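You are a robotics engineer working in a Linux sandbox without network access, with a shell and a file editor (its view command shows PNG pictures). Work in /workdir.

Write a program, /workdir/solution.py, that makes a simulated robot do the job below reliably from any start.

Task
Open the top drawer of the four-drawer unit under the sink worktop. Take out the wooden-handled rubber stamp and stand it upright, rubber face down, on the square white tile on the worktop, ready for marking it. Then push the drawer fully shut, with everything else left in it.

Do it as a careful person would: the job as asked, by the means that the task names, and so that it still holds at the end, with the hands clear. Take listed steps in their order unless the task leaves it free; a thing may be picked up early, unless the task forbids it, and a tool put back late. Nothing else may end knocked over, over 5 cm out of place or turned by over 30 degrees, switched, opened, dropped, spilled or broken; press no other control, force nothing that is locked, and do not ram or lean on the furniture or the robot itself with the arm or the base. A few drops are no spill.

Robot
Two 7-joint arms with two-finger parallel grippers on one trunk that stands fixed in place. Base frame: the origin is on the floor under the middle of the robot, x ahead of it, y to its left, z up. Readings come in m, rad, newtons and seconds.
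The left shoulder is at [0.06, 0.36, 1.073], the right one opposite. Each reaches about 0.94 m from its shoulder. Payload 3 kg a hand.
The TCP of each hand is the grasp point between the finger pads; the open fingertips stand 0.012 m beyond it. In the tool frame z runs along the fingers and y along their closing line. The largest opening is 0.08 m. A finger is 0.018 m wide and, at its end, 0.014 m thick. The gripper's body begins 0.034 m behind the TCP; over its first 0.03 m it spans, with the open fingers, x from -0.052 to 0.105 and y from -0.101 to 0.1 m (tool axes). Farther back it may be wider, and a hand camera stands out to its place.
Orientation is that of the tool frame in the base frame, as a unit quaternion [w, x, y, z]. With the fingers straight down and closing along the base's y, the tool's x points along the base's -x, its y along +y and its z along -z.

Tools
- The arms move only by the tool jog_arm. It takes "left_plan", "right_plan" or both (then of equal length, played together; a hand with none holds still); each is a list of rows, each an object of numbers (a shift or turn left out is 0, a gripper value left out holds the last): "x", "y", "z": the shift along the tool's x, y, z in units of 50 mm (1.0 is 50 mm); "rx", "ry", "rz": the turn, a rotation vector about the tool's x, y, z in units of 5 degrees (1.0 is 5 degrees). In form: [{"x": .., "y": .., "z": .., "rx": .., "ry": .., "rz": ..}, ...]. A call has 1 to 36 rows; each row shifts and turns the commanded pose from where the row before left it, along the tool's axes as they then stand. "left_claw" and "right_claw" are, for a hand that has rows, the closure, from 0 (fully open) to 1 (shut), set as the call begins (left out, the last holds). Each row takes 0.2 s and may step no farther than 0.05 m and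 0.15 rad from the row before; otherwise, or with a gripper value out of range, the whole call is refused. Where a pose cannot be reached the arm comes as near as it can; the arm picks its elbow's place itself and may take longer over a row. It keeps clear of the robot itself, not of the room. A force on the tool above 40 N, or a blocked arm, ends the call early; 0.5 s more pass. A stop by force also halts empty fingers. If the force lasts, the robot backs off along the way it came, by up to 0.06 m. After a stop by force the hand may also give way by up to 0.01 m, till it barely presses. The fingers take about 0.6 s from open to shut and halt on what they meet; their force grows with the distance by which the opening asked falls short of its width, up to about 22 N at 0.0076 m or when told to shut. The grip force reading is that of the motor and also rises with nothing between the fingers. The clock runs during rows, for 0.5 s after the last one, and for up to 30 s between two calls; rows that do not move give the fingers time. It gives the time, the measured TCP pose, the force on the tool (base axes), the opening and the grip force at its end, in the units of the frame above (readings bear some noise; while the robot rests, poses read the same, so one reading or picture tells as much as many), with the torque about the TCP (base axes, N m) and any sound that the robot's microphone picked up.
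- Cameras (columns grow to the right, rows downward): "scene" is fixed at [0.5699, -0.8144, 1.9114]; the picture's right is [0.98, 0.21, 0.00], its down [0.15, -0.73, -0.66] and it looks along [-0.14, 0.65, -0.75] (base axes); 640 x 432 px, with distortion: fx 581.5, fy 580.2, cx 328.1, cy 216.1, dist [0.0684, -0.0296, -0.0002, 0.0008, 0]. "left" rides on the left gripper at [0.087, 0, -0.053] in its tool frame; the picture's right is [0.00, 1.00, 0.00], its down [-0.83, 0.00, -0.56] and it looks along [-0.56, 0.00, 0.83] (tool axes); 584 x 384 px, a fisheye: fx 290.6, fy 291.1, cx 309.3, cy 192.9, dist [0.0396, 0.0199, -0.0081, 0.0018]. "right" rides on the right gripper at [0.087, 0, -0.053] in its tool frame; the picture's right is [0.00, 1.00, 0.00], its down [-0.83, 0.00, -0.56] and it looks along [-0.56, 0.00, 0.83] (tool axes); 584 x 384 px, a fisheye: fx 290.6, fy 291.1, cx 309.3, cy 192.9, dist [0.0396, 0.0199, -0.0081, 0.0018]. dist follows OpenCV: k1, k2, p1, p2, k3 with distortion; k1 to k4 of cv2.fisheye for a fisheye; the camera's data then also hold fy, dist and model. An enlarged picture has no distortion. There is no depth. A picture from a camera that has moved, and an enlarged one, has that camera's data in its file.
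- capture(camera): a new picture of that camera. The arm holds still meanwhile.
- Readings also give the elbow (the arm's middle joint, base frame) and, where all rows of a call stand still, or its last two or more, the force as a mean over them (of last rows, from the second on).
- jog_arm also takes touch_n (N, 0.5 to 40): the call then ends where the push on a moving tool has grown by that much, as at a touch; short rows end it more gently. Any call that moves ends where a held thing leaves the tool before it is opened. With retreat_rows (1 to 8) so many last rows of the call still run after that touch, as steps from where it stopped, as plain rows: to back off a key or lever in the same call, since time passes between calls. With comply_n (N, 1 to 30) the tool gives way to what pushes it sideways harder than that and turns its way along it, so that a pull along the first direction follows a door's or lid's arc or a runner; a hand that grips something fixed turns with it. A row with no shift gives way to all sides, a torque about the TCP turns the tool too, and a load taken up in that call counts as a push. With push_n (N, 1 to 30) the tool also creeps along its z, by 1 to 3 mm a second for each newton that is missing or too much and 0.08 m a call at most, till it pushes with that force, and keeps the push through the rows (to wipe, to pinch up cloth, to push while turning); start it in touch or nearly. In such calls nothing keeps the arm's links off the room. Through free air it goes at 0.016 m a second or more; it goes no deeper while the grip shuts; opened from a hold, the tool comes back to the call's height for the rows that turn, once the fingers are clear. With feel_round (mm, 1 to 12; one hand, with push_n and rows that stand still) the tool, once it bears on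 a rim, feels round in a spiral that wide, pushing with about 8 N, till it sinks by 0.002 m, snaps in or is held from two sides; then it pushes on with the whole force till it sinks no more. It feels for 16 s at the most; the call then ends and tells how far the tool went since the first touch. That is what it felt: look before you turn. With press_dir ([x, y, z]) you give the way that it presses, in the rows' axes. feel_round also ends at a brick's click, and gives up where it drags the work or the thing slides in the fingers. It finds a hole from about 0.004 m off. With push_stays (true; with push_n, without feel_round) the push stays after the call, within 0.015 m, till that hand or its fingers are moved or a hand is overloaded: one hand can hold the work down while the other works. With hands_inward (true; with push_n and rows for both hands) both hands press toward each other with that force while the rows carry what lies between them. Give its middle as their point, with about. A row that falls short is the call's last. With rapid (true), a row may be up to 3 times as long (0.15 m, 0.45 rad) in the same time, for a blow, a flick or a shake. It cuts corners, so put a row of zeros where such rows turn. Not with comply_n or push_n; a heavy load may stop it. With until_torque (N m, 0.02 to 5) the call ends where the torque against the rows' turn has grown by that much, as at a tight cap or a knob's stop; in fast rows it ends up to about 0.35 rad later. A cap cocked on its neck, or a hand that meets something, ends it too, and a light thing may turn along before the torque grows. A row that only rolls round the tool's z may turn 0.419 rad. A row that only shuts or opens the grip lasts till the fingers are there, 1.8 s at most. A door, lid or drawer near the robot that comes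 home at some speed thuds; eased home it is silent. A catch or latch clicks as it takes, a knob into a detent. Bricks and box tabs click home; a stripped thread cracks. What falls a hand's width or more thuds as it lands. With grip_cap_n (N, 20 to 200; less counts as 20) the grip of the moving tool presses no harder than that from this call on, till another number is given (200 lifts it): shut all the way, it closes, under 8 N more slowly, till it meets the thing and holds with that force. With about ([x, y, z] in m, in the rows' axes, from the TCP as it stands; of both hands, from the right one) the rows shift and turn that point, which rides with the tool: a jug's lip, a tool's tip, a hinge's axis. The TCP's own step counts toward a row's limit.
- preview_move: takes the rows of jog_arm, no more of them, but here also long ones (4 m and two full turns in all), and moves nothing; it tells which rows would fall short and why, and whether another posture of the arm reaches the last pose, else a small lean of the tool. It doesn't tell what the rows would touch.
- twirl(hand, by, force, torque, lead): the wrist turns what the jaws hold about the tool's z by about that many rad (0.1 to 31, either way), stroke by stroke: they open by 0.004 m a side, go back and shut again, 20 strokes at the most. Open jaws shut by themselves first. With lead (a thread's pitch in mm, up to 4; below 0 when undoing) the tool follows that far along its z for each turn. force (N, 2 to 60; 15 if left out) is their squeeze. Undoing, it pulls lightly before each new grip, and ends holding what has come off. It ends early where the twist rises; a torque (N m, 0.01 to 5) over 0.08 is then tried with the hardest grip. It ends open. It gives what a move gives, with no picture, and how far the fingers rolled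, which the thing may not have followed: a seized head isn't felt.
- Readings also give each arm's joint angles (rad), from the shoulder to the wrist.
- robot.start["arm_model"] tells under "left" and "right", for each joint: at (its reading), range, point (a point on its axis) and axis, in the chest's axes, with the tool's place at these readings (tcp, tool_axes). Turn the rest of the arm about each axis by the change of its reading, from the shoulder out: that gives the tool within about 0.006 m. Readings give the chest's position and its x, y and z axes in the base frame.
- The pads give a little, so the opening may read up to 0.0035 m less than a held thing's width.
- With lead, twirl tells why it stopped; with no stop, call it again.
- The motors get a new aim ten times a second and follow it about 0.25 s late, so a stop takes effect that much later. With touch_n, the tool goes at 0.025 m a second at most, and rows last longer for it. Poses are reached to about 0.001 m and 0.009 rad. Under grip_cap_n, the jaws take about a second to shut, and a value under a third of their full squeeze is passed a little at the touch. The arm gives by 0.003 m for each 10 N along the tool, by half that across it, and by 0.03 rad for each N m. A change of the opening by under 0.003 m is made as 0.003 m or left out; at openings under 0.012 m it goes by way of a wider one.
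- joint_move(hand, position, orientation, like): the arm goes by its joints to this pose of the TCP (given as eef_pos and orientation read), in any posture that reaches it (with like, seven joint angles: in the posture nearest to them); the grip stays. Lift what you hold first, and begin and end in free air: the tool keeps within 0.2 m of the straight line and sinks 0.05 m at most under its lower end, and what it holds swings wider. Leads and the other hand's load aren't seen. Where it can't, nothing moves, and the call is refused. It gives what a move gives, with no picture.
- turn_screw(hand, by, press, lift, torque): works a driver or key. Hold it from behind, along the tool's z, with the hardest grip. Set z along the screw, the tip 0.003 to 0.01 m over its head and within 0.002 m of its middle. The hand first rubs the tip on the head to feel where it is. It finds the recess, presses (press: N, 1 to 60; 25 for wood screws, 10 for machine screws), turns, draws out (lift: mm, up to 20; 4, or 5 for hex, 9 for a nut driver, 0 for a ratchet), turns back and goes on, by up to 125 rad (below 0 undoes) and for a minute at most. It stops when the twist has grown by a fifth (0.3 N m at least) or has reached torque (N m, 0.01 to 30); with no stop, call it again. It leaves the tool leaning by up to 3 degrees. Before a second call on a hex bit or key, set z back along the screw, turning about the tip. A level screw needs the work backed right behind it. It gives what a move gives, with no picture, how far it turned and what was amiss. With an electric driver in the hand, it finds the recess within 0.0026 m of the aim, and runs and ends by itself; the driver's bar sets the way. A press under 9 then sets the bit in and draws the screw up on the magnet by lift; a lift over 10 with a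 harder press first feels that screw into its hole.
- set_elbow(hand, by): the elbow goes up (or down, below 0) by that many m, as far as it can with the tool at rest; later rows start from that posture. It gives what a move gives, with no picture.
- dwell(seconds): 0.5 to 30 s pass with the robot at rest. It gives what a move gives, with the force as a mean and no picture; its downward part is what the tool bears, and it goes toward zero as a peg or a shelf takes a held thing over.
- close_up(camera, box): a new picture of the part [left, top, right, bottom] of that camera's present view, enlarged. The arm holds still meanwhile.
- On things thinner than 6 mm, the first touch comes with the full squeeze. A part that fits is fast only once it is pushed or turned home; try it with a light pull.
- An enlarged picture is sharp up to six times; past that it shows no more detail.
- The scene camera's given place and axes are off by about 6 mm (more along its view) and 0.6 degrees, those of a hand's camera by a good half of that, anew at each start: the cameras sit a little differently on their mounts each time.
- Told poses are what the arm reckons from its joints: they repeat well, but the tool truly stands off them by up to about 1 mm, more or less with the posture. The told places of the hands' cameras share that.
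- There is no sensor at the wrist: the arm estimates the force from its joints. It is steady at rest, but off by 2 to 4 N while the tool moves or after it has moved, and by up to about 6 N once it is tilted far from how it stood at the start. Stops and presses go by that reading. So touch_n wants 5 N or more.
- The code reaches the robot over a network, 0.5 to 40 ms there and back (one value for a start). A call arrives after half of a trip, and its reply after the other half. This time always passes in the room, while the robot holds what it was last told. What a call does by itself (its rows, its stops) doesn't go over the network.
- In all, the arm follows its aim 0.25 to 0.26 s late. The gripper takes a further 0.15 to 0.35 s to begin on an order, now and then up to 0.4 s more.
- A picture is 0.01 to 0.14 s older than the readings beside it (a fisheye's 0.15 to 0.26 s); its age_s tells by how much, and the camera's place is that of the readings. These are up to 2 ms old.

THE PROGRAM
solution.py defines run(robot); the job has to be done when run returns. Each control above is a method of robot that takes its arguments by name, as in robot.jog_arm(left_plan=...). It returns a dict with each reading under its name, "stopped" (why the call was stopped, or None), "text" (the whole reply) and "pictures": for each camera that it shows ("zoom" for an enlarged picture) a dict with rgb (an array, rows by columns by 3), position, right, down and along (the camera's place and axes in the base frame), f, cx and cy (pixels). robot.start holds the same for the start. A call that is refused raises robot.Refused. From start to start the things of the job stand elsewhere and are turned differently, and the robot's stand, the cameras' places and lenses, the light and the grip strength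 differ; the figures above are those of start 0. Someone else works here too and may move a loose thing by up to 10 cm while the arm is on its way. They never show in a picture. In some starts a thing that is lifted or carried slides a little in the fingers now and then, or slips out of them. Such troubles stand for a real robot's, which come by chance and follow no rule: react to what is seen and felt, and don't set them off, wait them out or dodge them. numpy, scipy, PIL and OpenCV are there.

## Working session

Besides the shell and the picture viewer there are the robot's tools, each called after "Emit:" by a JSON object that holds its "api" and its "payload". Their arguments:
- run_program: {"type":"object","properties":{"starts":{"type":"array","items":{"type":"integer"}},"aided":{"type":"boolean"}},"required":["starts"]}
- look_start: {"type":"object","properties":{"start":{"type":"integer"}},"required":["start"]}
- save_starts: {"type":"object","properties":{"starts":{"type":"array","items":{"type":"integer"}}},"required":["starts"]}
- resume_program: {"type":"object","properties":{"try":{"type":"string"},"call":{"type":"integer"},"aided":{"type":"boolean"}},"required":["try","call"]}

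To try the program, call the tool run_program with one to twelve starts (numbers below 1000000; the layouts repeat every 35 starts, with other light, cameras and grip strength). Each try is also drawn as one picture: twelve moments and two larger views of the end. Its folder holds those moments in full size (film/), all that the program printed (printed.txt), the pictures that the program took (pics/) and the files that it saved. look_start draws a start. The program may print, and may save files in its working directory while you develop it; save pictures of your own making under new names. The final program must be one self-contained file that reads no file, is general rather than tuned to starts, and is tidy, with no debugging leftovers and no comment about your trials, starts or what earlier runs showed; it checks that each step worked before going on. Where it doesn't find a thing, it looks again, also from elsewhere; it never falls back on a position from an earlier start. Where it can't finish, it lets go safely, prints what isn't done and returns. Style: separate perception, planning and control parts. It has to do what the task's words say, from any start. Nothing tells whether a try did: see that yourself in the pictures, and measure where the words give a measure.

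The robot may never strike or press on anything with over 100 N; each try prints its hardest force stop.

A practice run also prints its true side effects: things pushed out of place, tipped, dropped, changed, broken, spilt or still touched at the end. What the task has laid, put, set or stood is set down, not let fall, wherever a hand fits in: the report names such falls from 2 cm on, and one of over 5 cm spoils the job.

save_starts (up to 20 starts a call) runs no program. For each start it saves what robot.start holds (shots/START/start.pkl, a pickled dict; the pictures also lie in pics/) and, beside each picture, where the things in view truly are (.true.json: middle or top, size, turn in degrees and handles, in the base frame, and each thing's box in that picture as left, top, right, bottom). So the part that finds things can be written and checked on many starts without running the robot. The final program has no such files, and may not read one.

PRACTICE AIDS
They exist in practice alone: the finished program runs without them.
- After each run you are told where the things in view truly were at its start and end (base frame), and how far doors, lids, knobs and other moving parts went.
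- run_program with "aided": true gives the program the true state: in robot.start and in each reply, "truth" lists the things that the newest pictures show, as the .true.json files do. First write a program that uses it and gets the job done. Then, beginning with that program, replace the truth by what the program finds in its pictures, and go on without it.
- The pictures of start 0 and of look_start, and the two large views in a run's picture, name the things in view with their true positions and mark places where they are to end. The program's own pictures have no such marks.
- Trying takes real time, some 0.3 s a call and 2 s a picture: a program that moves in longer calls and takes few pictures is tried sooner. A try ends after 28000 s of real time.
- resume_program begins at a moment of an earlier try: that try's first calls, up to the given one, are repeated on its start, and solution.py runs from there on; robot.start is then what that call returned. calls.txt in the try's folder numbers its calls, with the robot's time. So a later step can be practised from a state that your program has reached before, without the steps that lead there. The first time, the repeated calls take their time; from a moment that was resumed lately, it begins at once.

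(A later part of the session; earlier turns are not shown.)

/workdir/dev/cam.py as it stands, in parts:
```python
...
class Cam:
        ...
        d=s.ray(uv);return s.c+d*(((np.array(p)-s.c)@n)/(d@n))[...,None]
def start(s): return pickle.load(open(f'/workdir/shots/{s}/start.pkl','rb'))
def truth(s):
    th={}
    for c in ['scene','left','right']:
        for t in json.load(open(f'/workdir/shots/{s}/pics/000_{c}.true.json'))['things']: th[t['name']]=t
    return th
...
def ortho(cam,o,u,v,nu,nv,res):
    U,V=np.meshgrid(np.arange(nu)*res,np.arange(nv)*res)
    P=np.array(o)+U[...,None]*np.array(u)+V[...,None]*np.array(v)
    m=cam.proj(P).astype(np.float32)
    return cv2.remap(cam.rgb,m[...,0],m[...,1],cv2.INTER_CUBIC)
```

View /tmp/a.png

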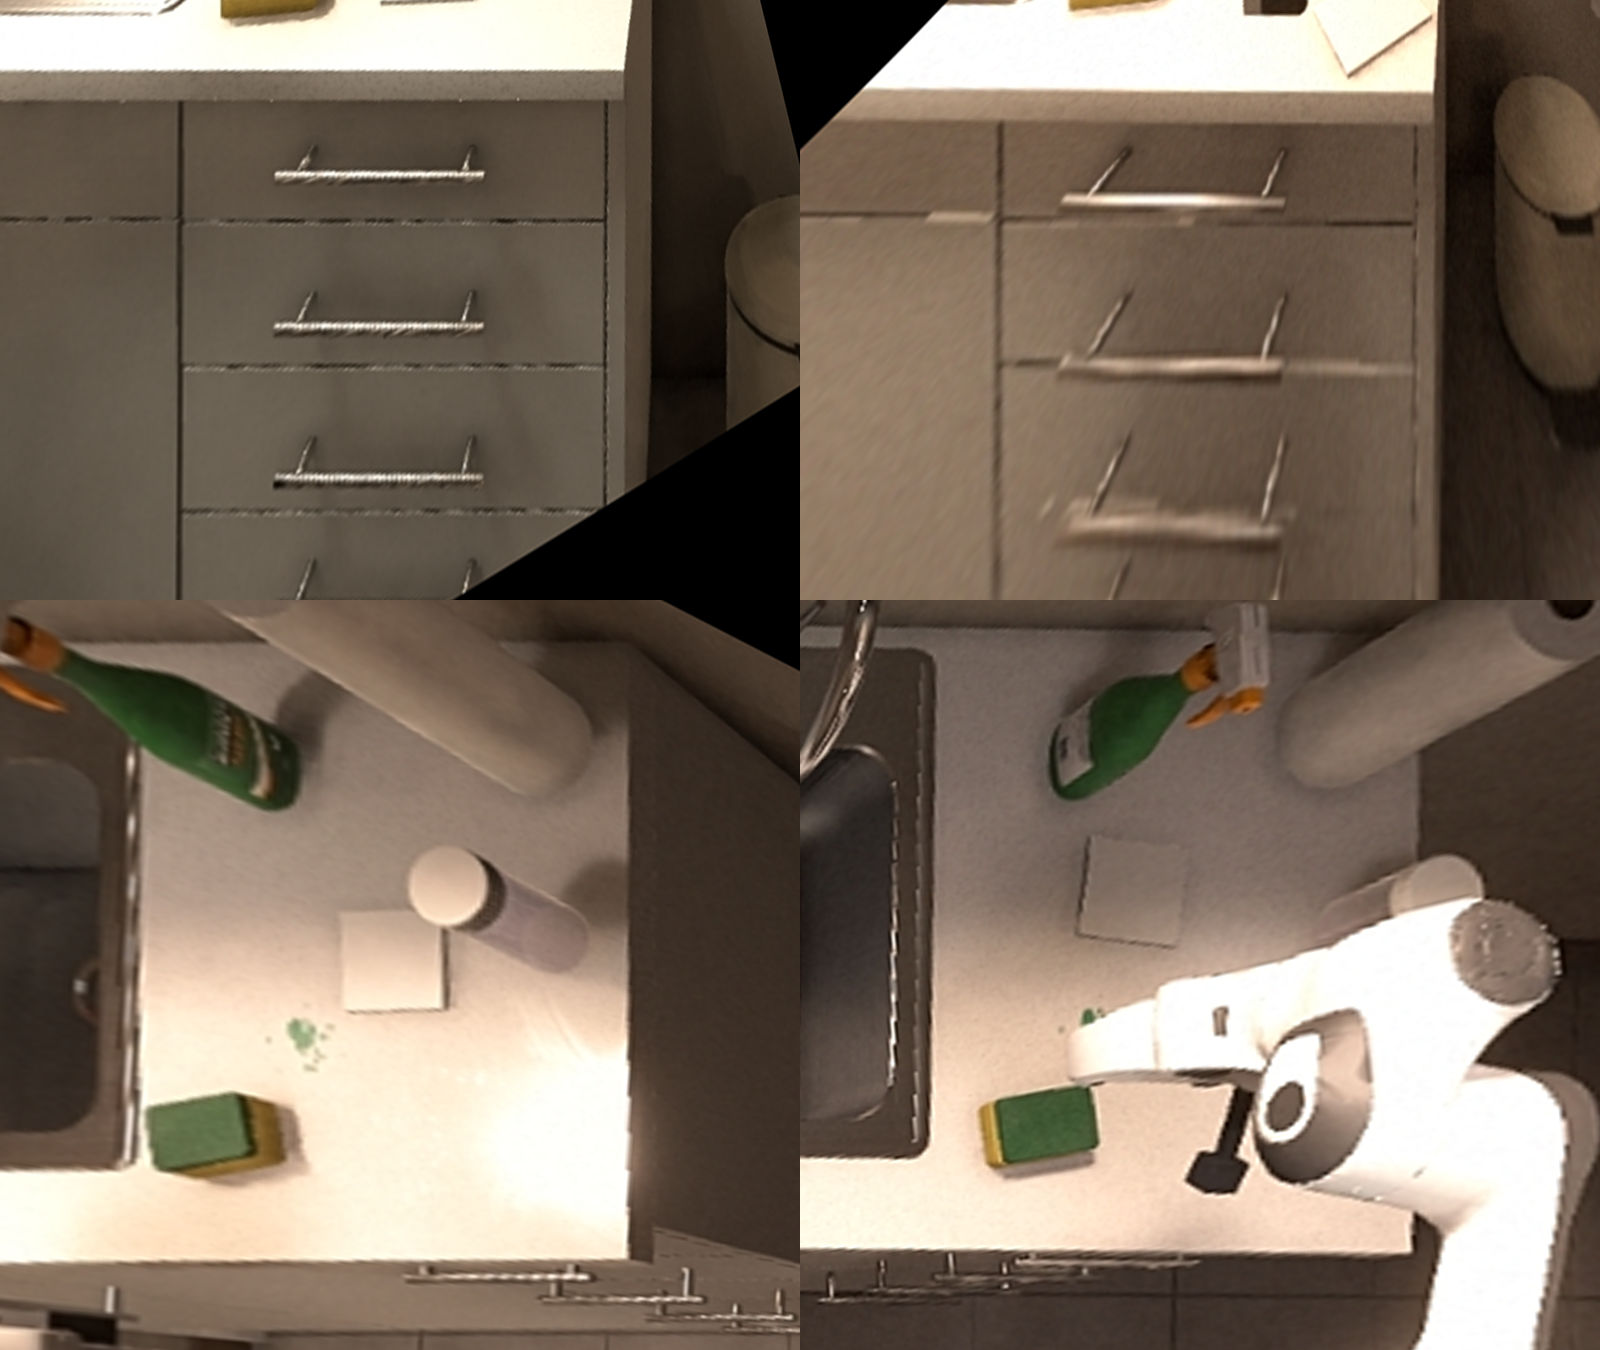

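```bash
cd /workdir/dev; python3 - <<'E'
from cam import *
from scipy.ndimage import gaussian_filter1d
for s in range(35):
    d=start(s);t=truth(s);dr=t['top worktop drawer'];h=np.array(dr['handles'][0]);n=np.array(dr['axis']);n/=np.linalg.norm(n);r=np.cross([0,0,1],n)
    out=[]
    for cm in['right','left']:
        c=Cam(d['pictures'][cm])
        im=ortho(c,h-r*0.1-n*0.04+[0,0,0.105],r,n,200,160,0.0005*1).astype(float).mean(2)
        g=np.gradient(gaussian_filter1d(im.mean(1),1.5));i=g.argmin()
        e1=-0.04+i*0.0005
        im=ortho(c,h+r*0.19-n*0.15+[0,0,0.105],r,n,160,200,0.0005*1).astype(float).mean(2)
        g2=np.gradient(gaussian_filter1d(im.mean(0),1.5));j=g2.argmin()
        out.append('%s front %.4f (%.0f) side %.4f (%.0f) cam %s'%(cm,e1,g[i],0.19+j*0.0005,g2[j],np.round([(c.c-h)@n,(c.c-h)@r],2)))
    tl=np.array(t['blank tile']['centre'])-h
    print(s,*out,'tile',np.round([tl@n,tl@r],3))
for s in [0,1,5,6]:
  for k,v in truth(s).items(): print(s,v)
E
```

```text
0 right front 0.0070 (-5) side 0.2070 (-3) cam [0.34 0.11] left front 0.0005 (-22) side 0.1970 (-1) cam [ 0.04 -0.22] tile [-0.059  0.11 ]
1 right front 0.0005 (-19) side 0.2350 (-31) cam [0.1  0.23] left front -0.0085 (-13) side 0.2390 (-13) cam [ 0.28 -0.27] tile [-0.186  0.18 ]
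2 right front 0.0000 (-18) side 0.2365 (-31) cam [0.02 0.27] left front 0.0000 (-22) side 0.2285 (-19) cam [ 0.16 -0.19] tile [-0.171  0.162]
3 right front 0.0095 (-8) side 0.2330 (-16) cam [0.33 0.15] left front 0.0025 (-10) side 0.2285 (-12) cam [ 0.18 -0.27] tile [-0.044  0.022]
4 right front 0.0010 (-19) side 0.2345 (-31) cam [0.14 0.24] left front 0.0000 (-22) side 0.2410 (-16) cam [ 0.09 -0.22] tile [-0.193  0.158]
5 right front -0.0010 (-19) side 0.2340 (-25) cam [-0.03  0.16] left front 0.0090 (-12) side 0.1900 (0) cam [ 0.34 -0.15] tile [-0.263 -0.023]
6 right front 0.0000 (-23) side 0.2370 (-30) cam [-0.01  0.28] left front 0.0010 (-22) side 0.2405 (-11) cam [-0.02 -0.24] tile [-0.356 -0.057]
7 right front 0.0065 (-27) side 0.2330 (-32) cam [0.09 0.25] left front -0.0015 (-26) side 0.2365 (-26) cam [ 0.09 -0.19] tile [-0.226  0.012]
8 right front 0.0005 (-12) side 0.2315 (-26) cam [0.08 0.29] left front 0.0110 (-12) side 0.2440 (-14) cam [ 0.03 -0.26] tile [-0.312 -0.002]
9 right front 0.0065 (-13) side 0.2360 (-25) cam [0.28 0.25] left front 0.0070 (-12) side 0.2295 (-9) cam [ 0.27 -0.23] tile [-0.077  0.158]
10 right front 0.0010 (-4) side 0.2340 (-35) cam [-0.    0.33] left front 0.0015 (-27) side 0.2290 (-19) cam [ 0.14 -0.19] tile [-0.101  0.129]
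11 right front 0.0070 (-15) side 0.2350 (-25) cam [0.06 0.24] left front -0.0010 (-21) side 0.2350 (-20) cam [ 0.06 -0.2 ] tile [-0.097  0.088]
12 right front 0.0040 (-11) side 0.2395 (-18) cam [0.27 0.13] left front 0.0015 (-24) side 0.2350 (-6) cam [ 0.   -0.24] tile [-0.242 -0.146]
13 right front 0.0090 (-23) side 0.2400 (-32) cam [0.12 0.22] left front 0.0010 (-13) side 0.2275 (-8) cam [ 0.15 -0.28] tile [-0.289  0.02 ]
14 right front 0.0025 (-18) side 0.2315 (-28) cam [0.08 0.22] left front 0.0050 (-23) side 0.2245 (-19) cam [ 0.08 -0.23] tile [-0.261 -0.104]
15 right front 0.0055 (-20) side 0.2365 (-25) cam [0.26 0.14] left front -0.0005 (-22) side 0.2340 (-6) cam [ 0.02 -0.28] tile [-0.159  0.008]
16 right front 0.0015 (-13) side 0.2365 (-19) cam [0.18 0.24] left front 0.0015 (-18) side 0.2450 (-10) cam [ 0.16 -0.22] tile [-0.299 -0.138]
17 right front 0.0090 (-6) side 0.2370 (-21) cam [0.04 0.25] left front 0.0015 (-18) side 0.2215 (-14) cam [ 0.08 -0.26] tile [-0.352 -0.055]
18 right front 0.0000 (-19) side 0.2340 (-32) cam [0.25 0.13] left front 0.0055 (-16) side 0.2330 (-10) cam [ 0.14 -0.26] tile [-0.296  0.006]
19 right front 0.0045 (-18) side 0.2355 (-33) cam [0.03 0.28] left front 0.0000 (-25) side 0.2295 (-18) cam [ 0.09 -0.23] tile [-0.067  0.088]
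20 right front 0.0095 (-18) side 0.2350 (-30) cam [0.23 0.19] left front 0.0005 (-24) side 0.2265 (-20) cam [ 0.19 -0.25] tile [-0.063  0.013]
21 right front -0.0025 (-28) side 0.2340 (-40) cam [0.13 0.2 ] left front 0.0010 (-23) side 0.2385 (-20) cam [ 0.11 -0.21] tile [-0.267 -0.019]
22 right front 0.0005 (-15) side 0.2400 (-21) cam [0.15 0.3 ] left front -0.0015 (-18) side 0.2145 (-13) cam [ 0.08 -0.21] tile [-0.24   0.003]
23 right front 0.0030 (-17) side 0.2325 (-22) cam [0.13 0.3 ] left front -0.0020 (-22) side 0.2365 (-16) cam [ 0.17 -0.26] tile [-0.17   0.179]
24 right front 0.0045 (-18) side 0.2360 (-29) cam [0.04 0.25] left front 0.0015 (-29) side 0.2335 (-22) cam [ 0.12 -0.16] tile [-0.069  0.144]
25 right front 0.0080 (-12) side 0.2400 (-22) cam [0.32 0.25] left front 0.0045 (-15) side 0.2430 (-17) cam [ 0.17 -0.28] tile [-0.125  0.046]
26 right front 0.0015 (-20) side 0.2345 (-40) cam [0.1  0.22] left front 0.0035 (-11) side 0.2355 (-8) cam [ 0.24 -0.25] tile [-0.094  0.024]
27 right front 0.0090 (-11) side 0.2330 (-20) cam [0.29 0.16] left front -0.0050 (-15) side 0.2490 (-15) cam [ 0.25 -0.24] tile [-0.108  0.073]
28 right front 0.0060 (-15) side 0.2335 (-19) cam [0.12 0.17] left front 0.0015 (-19) side 0.2365 (-16) cam [ 0.06 -0.23] tile [-0.205 -0.028]
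29 right front 0.0095 (-14) side 0.2440 (-22) cam [0.19 0.26] left front -0.0010 (-15) side 0.2400 (-17) cam [ 0.17 -0.3 ] tile [-0.129  0.132]
30 right front 0.0005 (-22) side 0.2380 (-32) cam [0.06 0.21] left front 0.0015 (-29) side 0.2380 (-11) cam [ 0.04 -0.24] tile [-0.197  0.118]
31 right front 0.0030 (-16) side 0.2380 (-23) cam [0.17 0.13] left front 0.0000 (-23) side 0.2345 (-17) cam [ 0.13 -0.24] tile [-0.248 -0.109]
32 right front 0.0020 (-10) side 0.2345 (-30) cam [0.3  0.14] left front -0.0005 (-9) side 0.2490 (-9) cam [ 0.31 -0.22] tile [-0.095  0.006]
33 right front 0.0215 (-9) side 0.2270 (-13) cam [ 0.47 -0.01] left front -0.0055 (-20) side 0.2275 (-11) cam [ 0.02 -0.3 ] tile [-0.075  0.02 ]
34 right front 0.0095 (-16) side 0.2325 (-27) cam [0.27 0.12] left front 0.0015 (-17) side 0.2365 (-14) cam [ 0.15 -0.29] tile [-0.244 -0.122]
0 {'name': 'top worktop drawer', 'centre': [0.751, 0.276, 0.788], 'handles': [[0.577, 0.102, 0.805]], 'moves': 'slides', 'axis': [-0.71, -0.71, 0.0], 'now': 0.0, 'shut_open': [0.0, 0.475], 'box': [407, 51, 636, 258]}
0 {'name': 'blank tile', 'centre': [0.697, 0.066, 0.913], 'size': [0.1, 0.1, 0.007], 'yaw': -123.0, 'tilt': 0, 'foot_top_z': [0.91, 0.917], 'box': [461, 221, 546, 293]}
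0 {'name': 'sponge', 'centre': [0.55, 0.296, 0.926], 'corners': [[0.569, 0.245, 0.927], [0.604, 0.294, 0.913], [0.531, 0.346, 0.913], [0.496, 0.297, 0.913]], 'top_z': 0.942, 'box': [618, 140, 662, 218]}
0 {'name': 'water spray trigger', 'centre': [0.811, 0.5, 1.09], 'handles': [[0.806, 0.495, 1.085]], 'moves': 'turns', 'axis': [0.71, -0.71, 0.0], 'pivot': [0.814, 0.503, 1.113], 'now': -0.0, 'shut_open': [0.0, 20.0]}
1 {'name': 'top worktop drawer', 'centre': [0.926, 0.164, 0.788], 'handles': [[0.68, 0.164, 0.805]], 'moves': 'slides', 'axis': [-1.0, 0.0, 0.0], 'now': 0.0, 'shut_open': [0.0, 0.475], 'box': [321, 91, 546, 129]}
1 {'name': 'blank tile', 'centre': [0.866, -0.016, 0.913], 'size': [0.1, 0.1, 0.007], 'yaw': 40.0, 'tilt': 0, 'foot_top_z': [0.91, 0.917], 'box': [294, 217, 398, 292]}
1 {'name': 'storage jar lid', 'centre': [0.998, 0.0, 1.004], 'size': [0.073, 0.072, 0.017], 'yaw': -90.0, 'tilt': 0, 'foot_top_z': [0.996, 1.013], 'box': [328, 346, 381, 378]}
1 {'name': 'storage jar', 'centre': [0.998, 0.0, 0.96], 'size': [0.072, 0.072, 0.1], 'yaw': -90.0, 'tilt': 0, 'foot_top_z': [0.91, 1.01], 'box': [326, 298, 380, 357]}
1 {'name': 'sponge', 'centre': [0.798, 0.32, 0.926], 'corners': [[0.776, 0.271, 0.927], [0.835, 0.281, 0.913], [0.82, 0.369, 0.913], [0.761, 0.359, 0.913]], 'top_z': 0.942, 'box': [534, 194, 601, 249]}
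5 {'name': 'top worktop drawer', 'centre': [0.771, -0.256, 0.788], 'handles': [[0.597, -0.082, 0.805]], 'moves': 'slides', 'axis': [-0.71, 0.71, 0.0], 'now': 0.0, 'shut_open': [0.0, 0.475]}
5 {'name': 'blank tile', 'centre': [0.799, -0.252, 0.913], 'size': [0.1, 0.1, 0.007], 'yaw': -175.0, 'tilt': 0, 'foot_top_z': [0.91, 0.917], 'box': [235, 237, 320, 293]}
5 {'name': 'storage jar lid', 'centre': [0.706, -0.423, 1.004], 'size': [0.073, 0.072, 0.017], 'yaw': -135.0, 'tilt': 0, 'foot_top_z': [0.996, 1.013], 'box': [71, 229, 141, 294]}
5 {'name': 'storage jar', 'centre': [0.706, -0.423, 0.96], 'size': [0.072, 0.072, 0.1], 'yaw': -135.0, 'tilt': 0, 'foot_top_z': [0.91, 1.01], 'box': [86, 186, 170, 271]}
5 {'name': 'sponge', 'centre': [0.791, -0.055, 0.926], 'corners': [[0.74, -0.074, 0.927], [0.789, -0.109, 0.913], [0.841, -0.036, 0.913], [0.792, -0.001, 0.913]], 'top_z': 0.942, 'box': [386, 233, 467, 290]}
5 {'name': 'water spray trigger', 'centre': [0.995, -0.316, 1.09], 'handles': [[0.99, -0.311, 1.085]], 'moves': 'turns', 'axis': [-0.71, -0.71, 0.0], 'pivot': [0.998, -0.319, 1.113], 'now': -0.0, 'shut_open': [0.0, 20.0]}
5 {'name': 'kitchen roll', 'centre': [0.861, -0.55, 1.025], 'size': [0.112, 0.112, 0.23], 'yaw': 135.0, 'tilt': 0, 'foot_top_z': [0.91, 1.14], 'box': [12, 258, 156, 387]}
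6 {'name': 'top worktop drawer', 'centre': [0.776, 0.013, 0.788], 'handles': [[0.53, 0.013, 0.805]], 'moves': 'slides', 'axis': [-1.0, 0.0, 0.0], 'now': 0.0, 'shut_open': [0.0, 0.475], 'box': [444, 16, 536, 36]}
6 {'name': 'blank tile', 'centre': [0.886, 0.07, 0.913], 'size': [0.1, 0.1, 0.007], 'yaw': -97.0, 'tilt': 0, 'foot_top_z': [0.91, 0.917], 'box': [457, 219, 523, 267]}
6 {'name': 'sponge', 'centre': [0.648, 0.17, 0.926], 'corners': [[0.626, 0.121, 0.927], [0.685, 0.131, 0.913], [0.67, 0.219, 0.913], [0.611, 0.209, 0.913]], 'top_z': 0.942, 'box': [552, 99, 619, 162]}
6 {'name': 'storage jar lid', 'centre': [0.848, -0.15, 1.004], 'size': [0.073, 0.072, 0.017], 'yaw': -90.0, 'tilt': 0, 'foot_top_z': [0.996, 1.013], 'box': [367, 253, 421, 298]}
6 {'name': 'storage jar', 'centre': [0.848, -0.15, 0.96], 'size': [0.072, 0.072, 0.1], 'yaw': -90.0, 'tilt': 0, 'foot_top_z': [0.91, 1.01], 'box': [360, 215, 417, 274]}
6 {'name': 'water spray trigger', 'centre': [0.977, 0.13, 1.09], 'handles': [[0.971, 0.13, 1.085]], 'moves': 'turns', 'axis': [0.0, -1.0, 0.0], 'pivot': [0.982, 0.13, 1.113], 'now': -0.0, 'shut_open': [0.0, 20.0], 'box': [522, 329, 548, 359]}
6 {'name': 'water spray', 'centre': [1.008, 0.13, 1.022], 'size': [0.099, 0.052, 0.225], 'yaw': 0.0, 'tilt': 0, 'foot_top_z': [0.91, 1.135], 'box': [466, 267, 546, 371]}
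```

```bash
cd /workdir/dev; cat > kin.py <<'E'
import numpy as np
from scipy.spatial.transform import Rotation as Rot
def rotvec(a,t):
    x,y,z=a;K=np.array([[0,-z,y],[z,0,-x],[-y,x,0]]);return np.eye(3)+np.sin(t)*K+(1-np.cos(t))*K@K
def logR(R):
    v=np.array([R[2,1]-R[1,2],R[0,2]-R[2,0],R[1,0]-R[0,1]])/2;s=np.linalg.norm(v);c=(np.trace(R)-1)/2
    if s<1e-6 and c>0: return v
    if s<1e-3 and c<0: return Rot.from_matrix(R).as_rotvec()
    return v/s*np.arctan2(s,c)
class Arm:
    def __init__(s,st,hand):
        m=st['arm_model'][hand];c=np.array(st['chest position'])
        s.q0=np.array(m['at']);s.lim=np.array(m['range']);s.pt=np.array(m['point'])+c
        s.ax=np.array(m['axis']);s.ax/=np.linalg.norm(s.ax,axis=1)[:,None]
        s.tcp=np.array(m['tcp'])+c;u,_,v=np.linalg.svd(np.array(m['tool_axes']).T);s.R=u@v
    def fk(s,q):
        R=np.eye(3);t=np.zeros(3);P=[];A=[]
        for i in range(7):
            p=R@s.pt[i]+t;a=R@s.ax[i];P.append(p);A.append(a)
            D=rotvec(a,q[i]-s.q0[i]);R=D@R;t=D@(t-p)+p
        return R@s.tcp+t,R@s.R,np.array(P),np.array(A)
    def ik(s,p,R,q,it=60,null=0.0):
        q=np.array(q,float);mid=s.lim.mean(1);w=(s.lim[:,1]-s.lim[:,0])/2
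        for k in range(it):
            pp,RR,P,A=s.fk(q);e=np.r_[p-pp,0.3*logR(R@RR.T)]
            J=np.vstack([np.cross(A,pp-P).T,0.3*A.T]);Ji=J.T@np.linalg.inv(J@J.T+1e-4*np.eye(6))
            dq=Ji@e
            if null and k<it-8:
                u=(q-mid)/w;dq+=(np.eye(7)-Ji@J)@(-null*u**5/w)
            elif np.linalg.norm(e)<1e-4: break
            dq*=min(1,0.4/np.abs(dq).max());q=np.clip(q+dq,s.lim[:,0],s.lim[:,1])
        return q,np.linalg.norm(e)
    def margin(s,q): return min((q-s.lim[:,0]).min(),(s.lim[:,1]-q).min())
E
cat > t1.py <<'E'
from cam import *;from kin import *
np.set_printoptions(precision=2,suppress=True,linewidth=200)
rng=np.random.default_rng(0)
def grasp(n,yaw,pitch,flip):
    f=rotvec([0,0,1],np.radians(yaw))@-n
    r=np.cross([0,0,1],n)
    y=np.array([0,0,1.0])*flip
    R=np.column_stack([np.cross(y,f),y,f])
    return rotvec(r,-np.radians(pitch))@R
for s in [6,3,9,1,0,5,33]:
    d=start(s);dr=truth(s)['top worktop drawer'];h=np.array(dr['handles'][0]);n=np.array(dr['axis']);n/=np.linalg.norm(n)
    print('start',s,h,n)
    for hand in ['right','left']:
        a=Arm(d,hand)
        for yaw in [0,20]:
          for flip in [1,-1]:
            yw=yaw*(1 if hand=='right' else -1)
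            R=grasp(n,yw,8,flip);best=None
            for k in range(8):
                q,e=a.ik(h,R,a.q0+rng.normal(0,.7,7)*(k>0),null=1.0)
                if e>1e-3: continue
                q1=q.copy();m=a.margin(q);ok=True
                for t in np.arange(0.04,0.25,0.04):
                    q,e=a.ik(h+n*t,R,q,it=16,null=1.0);m=min(m,a.margin(q));ok&=e<2e-3
                P=a.fk(q)[2]
                if ok and (best is None or m>best[0]) and P[3,2]>1.0: best=(m,q1,q,P[3],P[4])
            print(' ',hand,yw,flip,'z',R[:,2],'x',R[:,0],*(best or ['none']))
E
python3 t1.py
```

```text
start 6 [0.53 0.01 0.81] [-1.  0.  0.]
  right 0 1 z [ 0.99  0.   -0.14] x [0. 1. 0.] none
  right 0 -1 z [ 0.99  0.   -0.14] x [ 0. -1.  0.] 0.5779564138847681 [ 0.96  0.69 -0.05  2.17 -2.17  1.24  1.36] [ 1.21  0.59  0.25  2.46 -1.73  1.55  1.45] [ 0.13 -0.13  1.29] [0.1  0.   0.92]
  right 20 1 z [ 0.93  0.34 -0.13] x [-0.34  0.94  0.05] 0.3819217036002809 [ 1.57  0.86 -0.7   2.23 -2.48  0.97 -1.23] [ 1.8   0.57 -0.34  2.6  -2.    1.28 -1.44] [ 0.03 -0.12  1.3 ] [ 0.11 -0.05  0.92]
  right 20 -1 z [ 0.93  0.34 -0.13] x [ 0.34 -0.94 -0.05] 0.22429449526121115 [ 0.94  0.65 -0.13  2.28 -2.64  1.21  1.59] [ 1.13  0.54  0.24  2.63 -2.15  1.56  1.57] [ 0.14 -0.14  1.3 ] [ 0.11 -0.06  0.92]
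  left 0 1 z [ 0.99  0.   -0.14] x [0. 1. 0.] 0.5102704488266494 [ 1.13  0.68 -0.25  2.22 -2.15  1.16  1.45] [ 1.28  0.56  0.17  2.53 -1.71  1.51  1.5 ] [0.11 0.13 1.3 ] [0.1  0.02 0.92]
  left 0 -1 z [ 0.99  0.   -0.14] x [ 0. -1.  0.] none
  left -20 1 z [ 0.93 -0.34 -0.13] x [ 0.34  0.94 -0.05] 0.18193273910628438 [ 0.93  0.63 -0.15  2.34 -2.68  1.24  1.62] [ 1.12  0.53  0.25  2.7  -2.16  1.58  1.61] [0.14 0.15 1.31] [0.11 0.08 0.92]
  left -20 -1 z [ 0.93 -0.34 -0.13] x [-0.34 -0.94  0.05] 0.30580712484832073 [ 1.44  0.77 -0.6   2.31 -2.56  1.08 -1.27] [ 1.81  0.56 -0.34  2.67 -2.01  1.3  -1.4 ] [0.03 0.13 1.3 ] [0.1  0.07 0.92]
start 3 [ 0.58 -0.29  0.81] [-1.  0.  0.]
  right 0 1 z [ 0.99  0.   -0.14] x [0. 1. 0.] 0.017693710325211942 [-1.21  1.26  0.95  2.53  2.77  1.29 -2.55] [-1.53  1.25  0.39  3.02  2.1   1.51 -2.71] [ 0.11 -0.68  1.1 ] [ 0.14 -0.37  0.87]
  right 0 -1 z [ 0.99  0.   -0.14] x [ 0. -1.  0.] 0.026029390889126702 [-1.24  1.31  0.96  2.52  2.75  1.27  0.55] [-1.62  1.29  0.38  3.01  2.06  1.43  0.39] [ 0.08 -0.69  1.09] [ 0.14 -0.37  0.87]
  right 20 1 z [ 0.93  0.34 -0.13] x [-0.34  0.94  0.05] 0.04762464570873881 [-1.09  0.97  0.87  2.47  2.52  1.03 -2.11] [-1.64  1.04  0.58  2.99  1.98  1.07 -2.42] [ 0.08 -0.67  1.17] [ 0.18 -0.42  0.89]
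  right 20 -1 z [ 0.93  0.34 -0.13] x [ 0.34 -0.94 -0.05] 0.054175135573820477 [-1.2   1.1   0.93  2.45  2.49  0.94  0.92] [-1.72  1.09  0.59  2.98  1.96  1.    0.7 ] [ 0.06 -0.67  1.16] [ 0.18 -0.42  0.88]
  left 0 1 z [ 0.99  0.   -0.14] x [0. 1. 0.] 0.4570015641360843 [ 1.16  1.27 -0.18  1.04 -1.67  1.02  0.77] [ 1.5   1.02 -0.1   1.51 -1.54  1.32  0.95] [0.09 0.05 1.17] [ 0.14 -0.23  0.9 ]
  left 0 -1 z [ 0.99  0.   -0.14] x [ 0. -1.  0.] 0.457070959841283 [ 1.16  1.27 -0.18  1.04 -1.67  1.02 -2.37] [ 1.51  1.02 -0.1   1.51 -1.54  1.32 -2.19] [0.09 0.05 1.17] [ 0.14 -0.23  0.9 ]
  left -20 1 z [ 0.93 -0.34 -0.13] x [ 0.34  0.94 -0.05] 0.5567183254811008 [ 1.22  1.17 -0.34  1.24 -2.06  0.73  1.18] [ 1.56  0.91 -0.22  1.74 -1.9   1.08  1.21] [0.08 0.06 1.2 ] [ 0.17 -0.19  0.91]
  left -20 -1 z [ 0.93 -0.34 -0.13] x [-0.34 -0.94  0.05] 0.5306059398246155 [ 1.28  1.2  -0.44  1.23 -2.    0.68 -1.94] [ 1.67  0.94 -0.35  1.74 -1.82  1.   -1.91] [0.06 0.06 1.2 ] [ 0.17 -0.19  0.91]
start 9 [0.78 0.06 0.81] [-1.  0.  0.]
  right 0 1 z [ 0.99  0.   -0.14] x [0. 1. 0.] 0.5072567377477737 [ 0.92  1.22 -0.47  1.2  -1.98  0.64 -1.99] [ 1.48  0.88 -0.57  1.99 -1.9   0.91 -1.74] [ 0.13 -0.08  1.22] [0.35 0.05 0.92]
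  right 0 -1 z [ 0.99  0.   -0.14] x [ 0. -1.  0.] 0.5396582847803384 [ 0.85  1.19 -0.36  1.21 -2.05  0.7   1.12] [ 1.25  0.79 -0.32  2.01 -2.    1.06  1.34] [ 0.17 -0.1   1.24] [0.35 0.04 0.92]
  right 20 1 z [ 0.93  0.34 -0.13] x [-0.34  0.94  0.05] 0.2728198553919192 [ 1.04  1.28 -0.7   1.22 -2.59  0.53 -1.26] [ 1.63  0.95 -0.74  2.08 -2.39  0.85 -1.26] [ 0.1  -0.07  1.21] [0.35 0.02 0.92]
  right 20 -1 z [ 0.93  0.34 -0.13] x [ 0.34 -0.94 -0.05] 0.11716448326593065 [ 0.74  1.12 -0.24  1.27 -2.75  0.66  1.56] [ 0.99  0.71 -0.13  2.14 -2.57  1.14  1.53] [ 0.22 -0.14  1.26] [ 0.36 -0.01  0.92]
  left 0 1 z [ 0.99  0.   -0.14] x [0. 1. 0.] 0.4496606050665246 [ 0.75  1.01 -0.34  1.55 -2.41  0.78  1.41] [ 0.95  0.63 -0.16  2.32 -2.29  1.23  1.48] [0.22 0.16 1.28] [0.35 0.07 0.92]
  left 0 -1 z [ 0.99  0.   -0.14] x [ 0. -1.  0.] 0.5789594514805576 [ 0.99  1.13 -0.65  1.51 -2.28  0.63 -1.57] [ 1.55  0.84 -0.72  2.27 -2.12  0.91 -1.44] [0.12 0.08 1.24] [0.35 0.05 0.92]
  left -20 1 z [ 0.93 -0.34 -0.13] x [ 0.34  0.94 -0.05] none
  left -20 -1 z [ 0.93 -0.34 -0.13] x [-0.34 -0.94  0.05] 0.031592109813701974 [ 1.14  1.26 -0.85  1.58 -2.83  0.73 -0.88] [ 1.71  0.99 -0.87  2.35 -2.56  0.99 -0.96] [0.08 0.06 1.2 ] [0.34 0.09 0.91]
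start 1 [0.68 0.16 0.81] [-1.  0.  0.]
  right 0 1 z [ 0.99  0.   -0.14] x [0. 1. 0.] 0.3403511607169185 [-1.74 -1.39  2.23  1.28 -1.33  0.5  -2.12] [-1.12 -1.19  2.21  1.9  -1.21  0.63 -2.01] [-0.02 -0.05  1.14] [0.25 0.13 0.91]
  right 0 -1 z [ 0.99  0.   -0.14] x [ 0. -1.  0.] 0.5873321070674509 [ 1.02  1.14 -0.27  1.29 -1.89  0.87  1.  ] [ 1.42  0.84 -0.24  1.88 -1.73  1.16  1.18] [ 0.12 -0.08  1.22] [0.25 0.13 0.91]
  right 20 1 z [ 0.93  0.34 -0.13] x [-0.34  0.94  0.05] 0.5290204130058227 [ 1.23  1.2  -0.64  1.35 -2.31  0.58 -1.54] [ 1.71  0.88 -0.59  2.01 -2.09  0.89 -1.57] [ 0.07 -0.07  1.22] [0.26 0.09 0.92]
  right 20 -1 z [ 0.93  0.34 -0.13] x [ 0.34 -0.94 -0.05] 0.41765804342293933 [ 1.01  1.08 -0.32  1.39 -2.44  0.72  1.43] [ 1.29  0.75 -0.16  2.04 -2.25  1.13  1.41] [ 0.15 -0.1   1.25] [0.26 0.08 0.92]
  left 0 1 z [ 0.99  0.   -0.14] x [0. 1. 0.] 0.2258590100850415 [ 0.64  0.73 -0.22  2.11 -2.64  1.08  1.55] [ 0.81  0.5   0.01  2.72 -2.33  1.49  1.63] [0.21 0.2  1.31] [0.25 0.16 0.92]
  left 0 -1 z [ 0.99  0.   -0.14] x [ 0. -1.  0.] 0.3582873188238085 [ 1.15  0.93 -0.71  2.06 -2.5   0.87 -1.29] [ 1.75  0.75 -0.74  2.66 -2.12  1.06 -1.23] [0.07 0.09 1.26] [0.25 0.13 0.92]
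  left -20 1 z [ 0.93 -0.34 -0.13] x [ 0.34  0.94 -0.05] 0.10520817538973493 [-0.79  1.22  0.96  2.1   2.76  0.93  0.83] [-1.11  1.28  0.83  2.77  2.53  1.32  0.56] [0.26 0.62 1.11] [0.28 0.3  0.87]
  left -20 -1 z [ 0.93 -0.34 -0.13] x [-0.34 -0.94  0.05] 0.08725989713841464 [-0.74  1.16  0.92  2.1   2.78  0.96 -2.25] [-1.07  1.23  0.83  2.77  2.56  1.36 -2.54] [0.27 0.61 1.12] [0.28 0.3  0.88]
start 0 [0.58 0.1  0.81] [-0.71 -0.71  0.  ]
  right 0 1 z [ 0.7   0.7  -0.14] x [-0.71  0.71 -0.  ] 0.10291381783771181 [ 2.76 -1.42 -2.08  1.92  2.74  0.77 -2.52] [ 2.23 -1.26 -2.23  2.65  2.47  1.01 -2.54] [ 0.31 -0.57  1.12] [ 0.32 -0.26  0.88]
  right 0 -1 z [ 0.7   0.7  -0.14] x [ 0.71 -0.71  0.  ] 0.07855990089731169 [-0.26  1.22  0.94  1.94  2.78  0.85  0.83] [-0.83  1.15  0.9   2.67  2.5   1.08  0.69] [ 0.32 -0.54  1.16] [ 0.32 -0.25  0.89]
  right 20 1 z [ 0.42  0.9  -0.13] x [-0.9   0.42  0.05] 0.4441496399056901 [-0.11  1.04  0.76  1.87  2.3   0.73 -1.7 ] [-0.68  0.89  0.85  2.59  2.16  0.94 -1.96] [ 0.32 -0.49  1.23] [ 0.36 -0.26  0.91]
  right 20 -1 z [ 0.42  0.9  -0.13] x [ 0.9  -0.42 -0.05] 0.4652222875757097 [-0.25  1.19  0.92  1.84  2.25  0.6   1.31] [-0.82  1.04  0.93  2.57  2.13  0.79  1.08] [ 0.31 -0.53  1.19] [ 0.37 -0.26  0.91]
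  left 0 1 z [ 0.7   0.7  -0.14] x [-0.71  0.71 -0.  ] 0.8138010307104623 [ 0.89  0.8  -0.09  1.93 -1.45  1.4   1.16] [ 1.27  0.91 -0.03  1.7  -1.09  1.66  1.09] [0.15 0.07 1.2 ] [ 0.24 -0.18  0.91]
  left 0 -1 z [ 0.7   0.7  -0.14] x [ 0.71 -0.71  0.  ] 0.8141251315498772 [ 1.05  0.83 -0.27  1.94 -1.36  1.3  -2.  ] [ 1.25  0.91 -0.01  1.7  -1.1   1.67 -2.05] [0.16 0.07 1.2 ] [ 0.24 -0.18  0.91]
  left -20 1 z [ 0.9   0.42 -0.13] x [-0.42  0.9  -0.05] 0.7758608619862211 [ 0.55  0.72  0.22  2.15 -1.98  1.46  1.3 ] [ 1.    0.82  0.28  1.96 -1.55  1.65  1.24] [0.2  0.11 1.23] [ 0.22 -0.12  0.91]
  left -20 -1 z [ 0.9   0.42 -0.13] x [ 0.42 -0.9   0.05] 0.8989345930782489 [ 0.84  0.71 -0.08  2.14 -1.86  1.3  -1.79] [ 1.21  0.79  0.05  1.96 -1.43  1.52 -1.91] [0.16 0.09 1.24] [ 0.22 -0.12  0.91]
start 5 [ 0.6  -0.08  0.81] [-0.71  0.71  0.  ]
  right 0 1 z [ 0.7  -0.7  -0.14] x [0.71 0.71 0.  ] 0.741185785602631 [ 0.62  0.87  0.21  1.83 -1.6   1.58 -2.03] [ 1.06  0.99  0.21  1.58 -1.26  1.8  -2.06] [ 0.2  -0.08  1.18] [0.26 0.2  0.91]
  right 0 -1 z [ 0.7  -0.7  -0.14] x [-0.71 -0.71 -0.  ] 0.757625135358744 [ 0.85  0.85 -0.05  1.83 -1.46  1.43  1.1 ] [ 1.23  0.97 -0.    1.59 -1.12  1.69  1.04] [ 0.16 -0.07  1.18] [0.26 0.19 0.91]
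  right 20 1 z [ 0.9  -0.42 -0.13] x [0.42 0.9  0.05] 0.8958586084618142 [ 0.87  0.75 -0.11  2.05 -1.84  1.26 -1.84] [ 1.23  0.83  0.    1.87 -1.43  1.49 -1.96] [ 0.16 -0.09  1.22] [0.23 0.14 0.91]
  right 20 -1 z [ 0.9  -0.42 -0.13] x [-0.42 -0.9  -0.05] 0.8013602479181445 [ 0.68  0.75  0.09  2.05 -1.92  1.37  1.28] [ 1.1   0.84  0.15  1.87 -1.51  1.58  1.19] [ 0.18 -0.1   1.22] [0.24 0.14 0.91]
  left 0 1 z [ 0.7  -0.7  -0.14] x [0.71 0.71 0.  ] 0.14684876440759265 [ 2.72 -1.43 -2.07  1.89  2.7   0.72  0.65] [ 2.15 -1.26 -2.21  2.62  2.43  0.91  0.62] [0.29 0.59 1.12] [0.34 0.28 0.88]
  left 0 -1 z [ 0.7  -0.7  -0.14] x [-0.71 -0.71 -0.  ] 0.1027468004053218 [-0.22  1.13  0.86  1.93  2.76  0.85 -2.18] [-0.81  1.04  0.89  2.65  2.48  1.08 -2.33] [0.31 0.53 1.19] [0.33 0.27 0.9 ]
  left -20 1 z [ 0.42 -0.9  -0.13] x [ 0.9   0.42 -0.05] 0.4891558121403272 [-0.28  1.2   0.93  1.82  2.17  0.57  1.37] [-0.87  1.04  0.94  2.55  2.05  0.75  1.16] [0.3  0.54 1.19] [0.38 0.28 0.91]
  left -20 -1 z [ 0.42 -0.9  -0.13] x [-0.9  -0.42  0.05] 0.46689750703990107 [-0.13  1.04  0.74  1.85  2.24  0.72 -1.64] [-0.71  0.87  0.84  2.57  2.09  0.93 -1.88] [0.31 0.49 1.23] [0.37 0.28 0.91]
start 33 [0.72 0.03 0.81] [-0.71 -0.71  0.  ]
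  right 0 1 z [ 0.7   0.7  -0.14] x [-0.71  0.71 -0.  ] 0.3208255853254194 [-0.14  1.14  0.72  1.59  2.54  0.65 -1.84] [-0.76  0.93  0.85  2.39  2.36  0.92 -2.  ] [ 0.31 -0.51  1.22] [ 0.44 -0.3   0.91]
  right 0 -1 z [ 0.7   0.7  -0.14] x [ 0.71 -0.71  0.  ] 0.35871973883617914 [-0.24  1.24  0.86  1.57  2.5   0.58  1.17] [-0.88  1.05  0.93  2.37  2.33  0.81  1.04] [ 0.3  -0.55  1.19] [ 0.44 -0.31  0.91]
  right 20 1 z [ 0.42  0.9  -0.13] x [-0.9   0.42  0.05] 0.6875165063520183 [ 0.06  1.04  0.43  1.55  2.03  0.81 -1.21] [-0.58  0.8   0.67  2.31  1.89  0.96 -1.53] [ 0.31 -0.47  1.25] [ 0.47 -0.31  0.92]
  right 20 -1 z [ 0.42  0.9  -0.13] x [ 0.9  -0.42 -0.05] 0.24130641567850097 [-0.21  1.23  0.82  1.52  1.79  0.56  1.84] [-0.85  1.02  0.92  2.29  1.77  0.69  1.54] [ 0.3  -0.54  1.19] [ 0.47 -0.32  0.92]
  left 0 1 z [ 0.7   0.7  -0.14] x [-0.71  0.71 -0.  ] 0.46351884385189557 [ 0.72  1.15  0.02  1.26 -1.53  1.44  0.83] [ 1.11  1.26 -0.02  1.04 -1.24  1.69  0.77] [0.21 0.07 1.09] [ 0.37 -0.23  0.89]
  left 0 -1 z [ 0.7   0.7  -0.14] x [ 0.71 -0.71  0.  ] 0.4634555738495536 [ 0.81  1.15 -0.13  1.26 -1.41  1.36 -2.32] [ 1.11  1.26 -0.02  1.04 -1.24  1.69 -2.37] [0.21 0.07 1.09] [ 0.37 -0.23  0.89]
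  left -20 1 z [ 0.9   0.42 -0.13] x [-0.42  0.9  -0.05] 0.6906682643989801 [ 0.75  0.99 -0.09  1.56 -1.84  1.16  1.07] [ 1.15  1.04 -0.1   1.48 -1.47  1.37  0.98] [0.2  0.08 1.16] [ 0.35 -0.17  0.9 ]
  left -20 -1 z [ 0.9   0.42 -0.13] x [ 0.42 -0.9   0.05] none
```

```bash
cd /workdir/dev; cat > ctl.py <<'E'
def quat_R(q): return Rot.from_quat([q[1],q[2],q[3],q[0]]).as_matrix()
def R_quat(R):
    x,y,z,w=Rot.from_matrix(R).as_quat();return [float(w),float(x),float(y),float(z)]
class Rig:
    def __init__(s,robot):
        s.robot=robot;s.last=dict(robot.start)
    def call(s,name,**kw):
        r=getattr(s.robot,name)(**kw);s.last.update(r);return r
    def pose(s,h): return np.array(s.last[h+'_eef_pos']),quat_R(s.last[h+'_orientation'])
    def q(s,h): return np.array(s.last[h+'_joint angles'])
    def rows(s,p0,R0,p,R,step,turn):
        w=logR(R0.T@R);N=max(1,int(np.ceil(max(np.linalg.norm(p-p0)/step,np.linalg.norm(w)/turn))));rows=[]
        for i in range(N):
            Ri=R0@Rot.from_rotvec(w*i/N).as_matrix();d=Ri.T@(p-p0)/N/0.05;a=np.degrees(w/N)/5
            rows.append(dict(zip(['x','y','z','rx','ry','rz'],map(float,np.r_[d,a]))))
        return rows
    def move(s,h,p,R=None,step=0.03,turn=0.12,claw=None,**kw):
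        p0,R0=s.pose(h);R=R0 if R is None else R;p=np.array(p,float)
        rows=s.rows(p0,R0,p,R,step,turn)
        for i in range(0,len(rows),36):
            a={h+'_plan':rows[i:i+36]}
            if claw is not None:a[h+'_claw']=claw
            r=s.call('jog_arm',**a,**kw)
            if r['stopped']:break
        s.rep(h,p,R,r);return r
    def rep(s,h,p,R,r):
        p1,R1=s.pose(h)
        print(h,'t',r['clock'],'at',p1,'err mm',np.round((p1-p)*1e3,1),'rad %.3f'%np.linalg.norm(logR(R1.T@R)),'q',s.q(h),'F',r[h+'_force'],'gap',r[h+'_finger_gap'],r[h+'_grip_force'],'STOP',r['stopped'])
    def jmove(s,h,p,R,like):
        r=s.call('joint_move',hand=h,position=[float(v) for v in p],orientation=R_quat(R),like=[float(v) for v in like]);s.rep(h,p,R,r);return r
    def grip(s,h,claw,n=3,**kw):
        r=s.call('jog_arm',**{h+'_plan':[{}]*n,h+'_claw':claw},**kw);s.rep(h,*s.pose(h),r);return r
def down(yaw=0,pitch=0):
    return rotvec([0,0,1],yaw)@rotvec([0,1,0],-pitch)@np.diag([-1.,1,-1])
E
cat > e1.py <<'E'
def grasp(n,pitch,flip):
    f=-n;r=np.cross([0,0,1],n);y=np.array([0,0,1.0])*flip
    return rotvec(r,-np.radians(pitch))@np.column_stack([np.cross(y,f),y,f])
def run(robot):
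    np.set_printoptions(precision=3,suppress=True,linewidth=200)
    g=Rig(robot);st=robot.start
    tr=st['truth'];tr=tr['things'] if isinstance(tr,dict) else tr
    dr=[t for t in tr if t['name']=='top worktop drawer'][0]
    h=np.array(dr['handles'][0]);n=np.array(dr['axis']);n/=np.linalg.norm(n);r=np.cross([0,0,1],n);Z=np.array([0,0,1.])
    yaw=np.arctan2(-n[1],-n[0])
    H='right' if ((np.array([0.06,0,0])-h)@r)>-0.06 else 'left';O='left' if H=='right' else 'right'
    sg=-1 if H=='right' else 1
    print(H,h,n)
    a=Arm(st,H)
    res=g.move(O,[0.30,-sg*0.55,1.25],down(-sg*0.6),step=0.045);print(res['text']);print(res.keys(),res['pictures'].keys())
    g.move(H,h+n*0.12+Z*0.3,down(yaw),step=0.045)
    g.call('capture',camera=H)
    R=grasp(n,8,sg)
    q,e=a.ik(h+n*0.1,R,[1,0.8,-0.1,2,-2,1.2,1.3],null=1.0);print(q,e)
    q2,e=a.ik(h+n*0.1+Z*0.25,R,q,null=1.0)
    res=g.jmove(H,h+n*0.1+Z*0.25,R,q2);print(res['text'])
    g.move(H,h+n*0.1,R,claw=0.4)
    g.call('capture',camera=H)
    g.move(H,h+n*0.02,R)
    g.call('capture',camera=H);g.call('capture',camera='scene')
    g.move(H,h+n*0.002,R,touch_n=8)
    g.grip(H,1.0)
    L=min(0.30,(h[0]-0.30)/-n[0])
    res=g.move(H,h+n*0.04,R,step=0.01);print(res['text'])
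    res=g.move(H,h+n*L,R,step=0.015);print(res['text'])
    g.call('capture',camera='scene')
    g.grip(H,0.5)
    g.move(H,h+n*(L+0.025),R)
    g.move(H,h+n*(L+0.025)+Z*0.25,R)
    R=down(yaw);p=h+n*(L-0.15)+Z*0.22
    q,e=a.ik(p,R,a.q0,null=1.0)
    g.jmove(H,p,R,q)
    res=g.call('capture',camera=H);print(res['truth'])
    g.move(H,h+n*(L-0.15)+Z*0.22,down(yaw,-0.45))
    g.call('capture',camera=H)
    g.call('close_up',camera=H,box=[150,50,450,250])
    g.call('capture',camera='scene')
E
cat cam.py kin.py ctl.py e1.py | grep -v "^def start\|^def truth" > /tmp/x.py; python3 - <<'E'
s=open('/workdir/dev/cam.py').read();s=s[:s.index('def start')]
open('/workdir/dev/camc.py','w').write(s)
E
cat camc.py kin.py ctl.py e1.py > ../solution.py; python3 ../solution.py
```

```text
(no output)
```

Emit:
{"api": "run_program", "payload": {"starts": [4], "aided": true}}

```text
start 4: the program ran to its end; ended at 29 s after 23 calls; force stops 0; side effects: none; picture: runs/003_start4/film.png
truly, at the start (base frame, m): top worktop drawer middle [0.876, 0.013, 0.788], slid to 0.0 (shut 0.0, open 0.475); blank tile middle [0.823, -0.145, 0.913], turned -64.0 degrees; sponge middle [0.748, 0.17, 0.926]; storage jar lid middle [0.948, -0.15, 1.004], turned -90.0 degrees; storage jar middle [0.948, -0.15, 0.96], turned -90.0 degrees
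truly, at the end (base frame, m): top worktop drawer middle [0.579, 0.013, 0.788], slid to 0.2969 (shut 0.0, open 0.475); rubber stamp middle [0.446, 0.131, 0.804], turned -108.0 degrees; blank tile middle [0.823, -0.145, 0.913], turned -64.0 degrees; marker pen middle [0.584, 0.049, 0.777], turned -80.0 degrees; ink pad middle [0.524, -0.099, 0.776], turned -90.0 degrees; pencil middle [0.674, 0.049, 0.771], turned -95.0 degrees; sponge middle [0.748, 0.17, 0.926]; masking tape middle [0.744, -0.094, 0.78], turned 180.0 degrees
truly, parts that move: top worktop drawer slides from 0 (shut) to 475 (open) mm: 0 at the start, 0 to 296.9 on the way, 296.9 at the end; second worktop drawer slides from 0 (shut) to 475 (open) mm: 0 at the start, 0 to 0 on the way, 0 at the end; third worktop drawer slides from 0 (shut) to 475 (open) mm: 0 at the start, 0 to 0 on the way, 0 at the end
0135, 0.8057]
right_orientation: [0.464, -0.532, 0.535, -0.464]
right_force: [3.5, 3.4, 3.1]
right_wrist_torque: [-0.01, -0.25, -0.48]
right_finger_gap: 0.0117
right_grip_force: 25.8
right_joint angles: [1.222, 0.585, 0.129, 2.44, -1.796, 1.471, 1.438]
right_elbow: [0.1329, -0.1279, 1.291]
right joints allow a turn about the tool's z of: [0.524, -5.061]
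chest position: [0.0001, 0.0001, 1.0731]
chest axes: [[1.0, 0.0, 0.0], [0.0, 1.0, -0.0001], [0.0, 0.0001, 1.0]]
right t 21.8 at [0.331 0.013 0.806] err mm [0. 0. 0.] rad 0.000 q [ 1.222  0.583  0.129  2.44  -1.796  1.47   1.436] F [-0.2, -0.3, -2.7] gap 0.0398 0.0 STOP None
right t 22.5 at [0.304 0.011 0.803] err mm [-0.7 -1.7 -1.9] rad 0.005 q [ 1.253  0.586  0.164  2.459 -1.749  1.499  1.456] F [0.2, -0.6, -2.6] gap 0.0398 0.1 STOP None
right t 25.0 at [0.304 0.013 1.055] err mm [-0.5  0.  -0.2] rad 0.005 q [ 1.19  -0.206  0.222  2.669 -1.58   1.33   0.887] F [0.8, 0.5, -3.2] gap 0.0398 0.0 STOP None
right t 27.9 at [0.481 0.014 1.025] err mm [0.7 0.6 0.2] rad 0.003 q [ 0.447  0.093  0.286  2.08  -0.033  0.97   0.75 ] F [-1.6, -1.3, -0.5] gap 0.0398 0.1 STOP None
[{'name': 'top worktop drawer', 'centre': [0.579, 0.013, 0.788], 'handles': [[0.333, 0.014, 0.805]], 'moves': 'slides', 'axis': [-1.0, 0.0, 0.0], 'now': 0.2969, 'shut_open': [0.0, 0.475]}, {'name': 'rubber stamp', 'centre': [0.446, 0.131, 0.804], 'size': [0.06, 0.03, 0.074], 'yaw': -108.0, 'tilt': 0, 'foot_top_z': [0.767, 0.841]}, {'name': 'blank tile', 'centre': [0.823, -0.145, 0.913], 'size': [0.1, 0.1, 0.007], 'yaw': -64.0, 'tilt': 0, 'foot_top_z': [0.91, 0.917]}, {'name': 'marker pen', 'centre': [0.584, 0.049, 0.777], 'size': [0.135, 0.02, 0.018], 'yaw': -80.0, 'tilt': 0, 'foot_top_z': [0.767, 0.786]}, {'name': 'ink pad', 'centre': [0.524, -0.099, 0.776], 'size': [0.11, 0.144, 0.016], 'yaw': -90.0, 'tilt': 0, 'foot_top_z': [0.767, 0.784]}, {'name': 'pencil', 'centre': [0.674, 0.049, 0.771], 'size': [0.172, 0.008, 0.008], 'yaw': -95.0, 'tilt': 0, 'foot_top_z': [0.767, 0.775]}, {'name': 'sponge', 'centre': [0.748, 0.17, 0.926], 'corners': [[0.726, 0.12, 0.927], [0.785, 0.131, 0.913], [0.77, 0.219, 0.913], [0.711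, 0.209, 0.913]], 'top_z': 0.942}, {'name': 'masking tape', 'centre': [0.744, -0.094, 0.78], 'size': [0.112, 0.112, 0.025], 'yaw': 180.0, 'tilt': 0, 'foot_top_z': [0.767, 0.792]}]
right t 29.2 at [0.479 0.013 1.026] err mm [-0.9 -0.3  0.7] rad 0.004 q [0.382 0.305 0.283 1.766 0.192 1.44  0.607] F [0.3, 0.0, 0.4] gap 0.0398 0.0 STOP None
```

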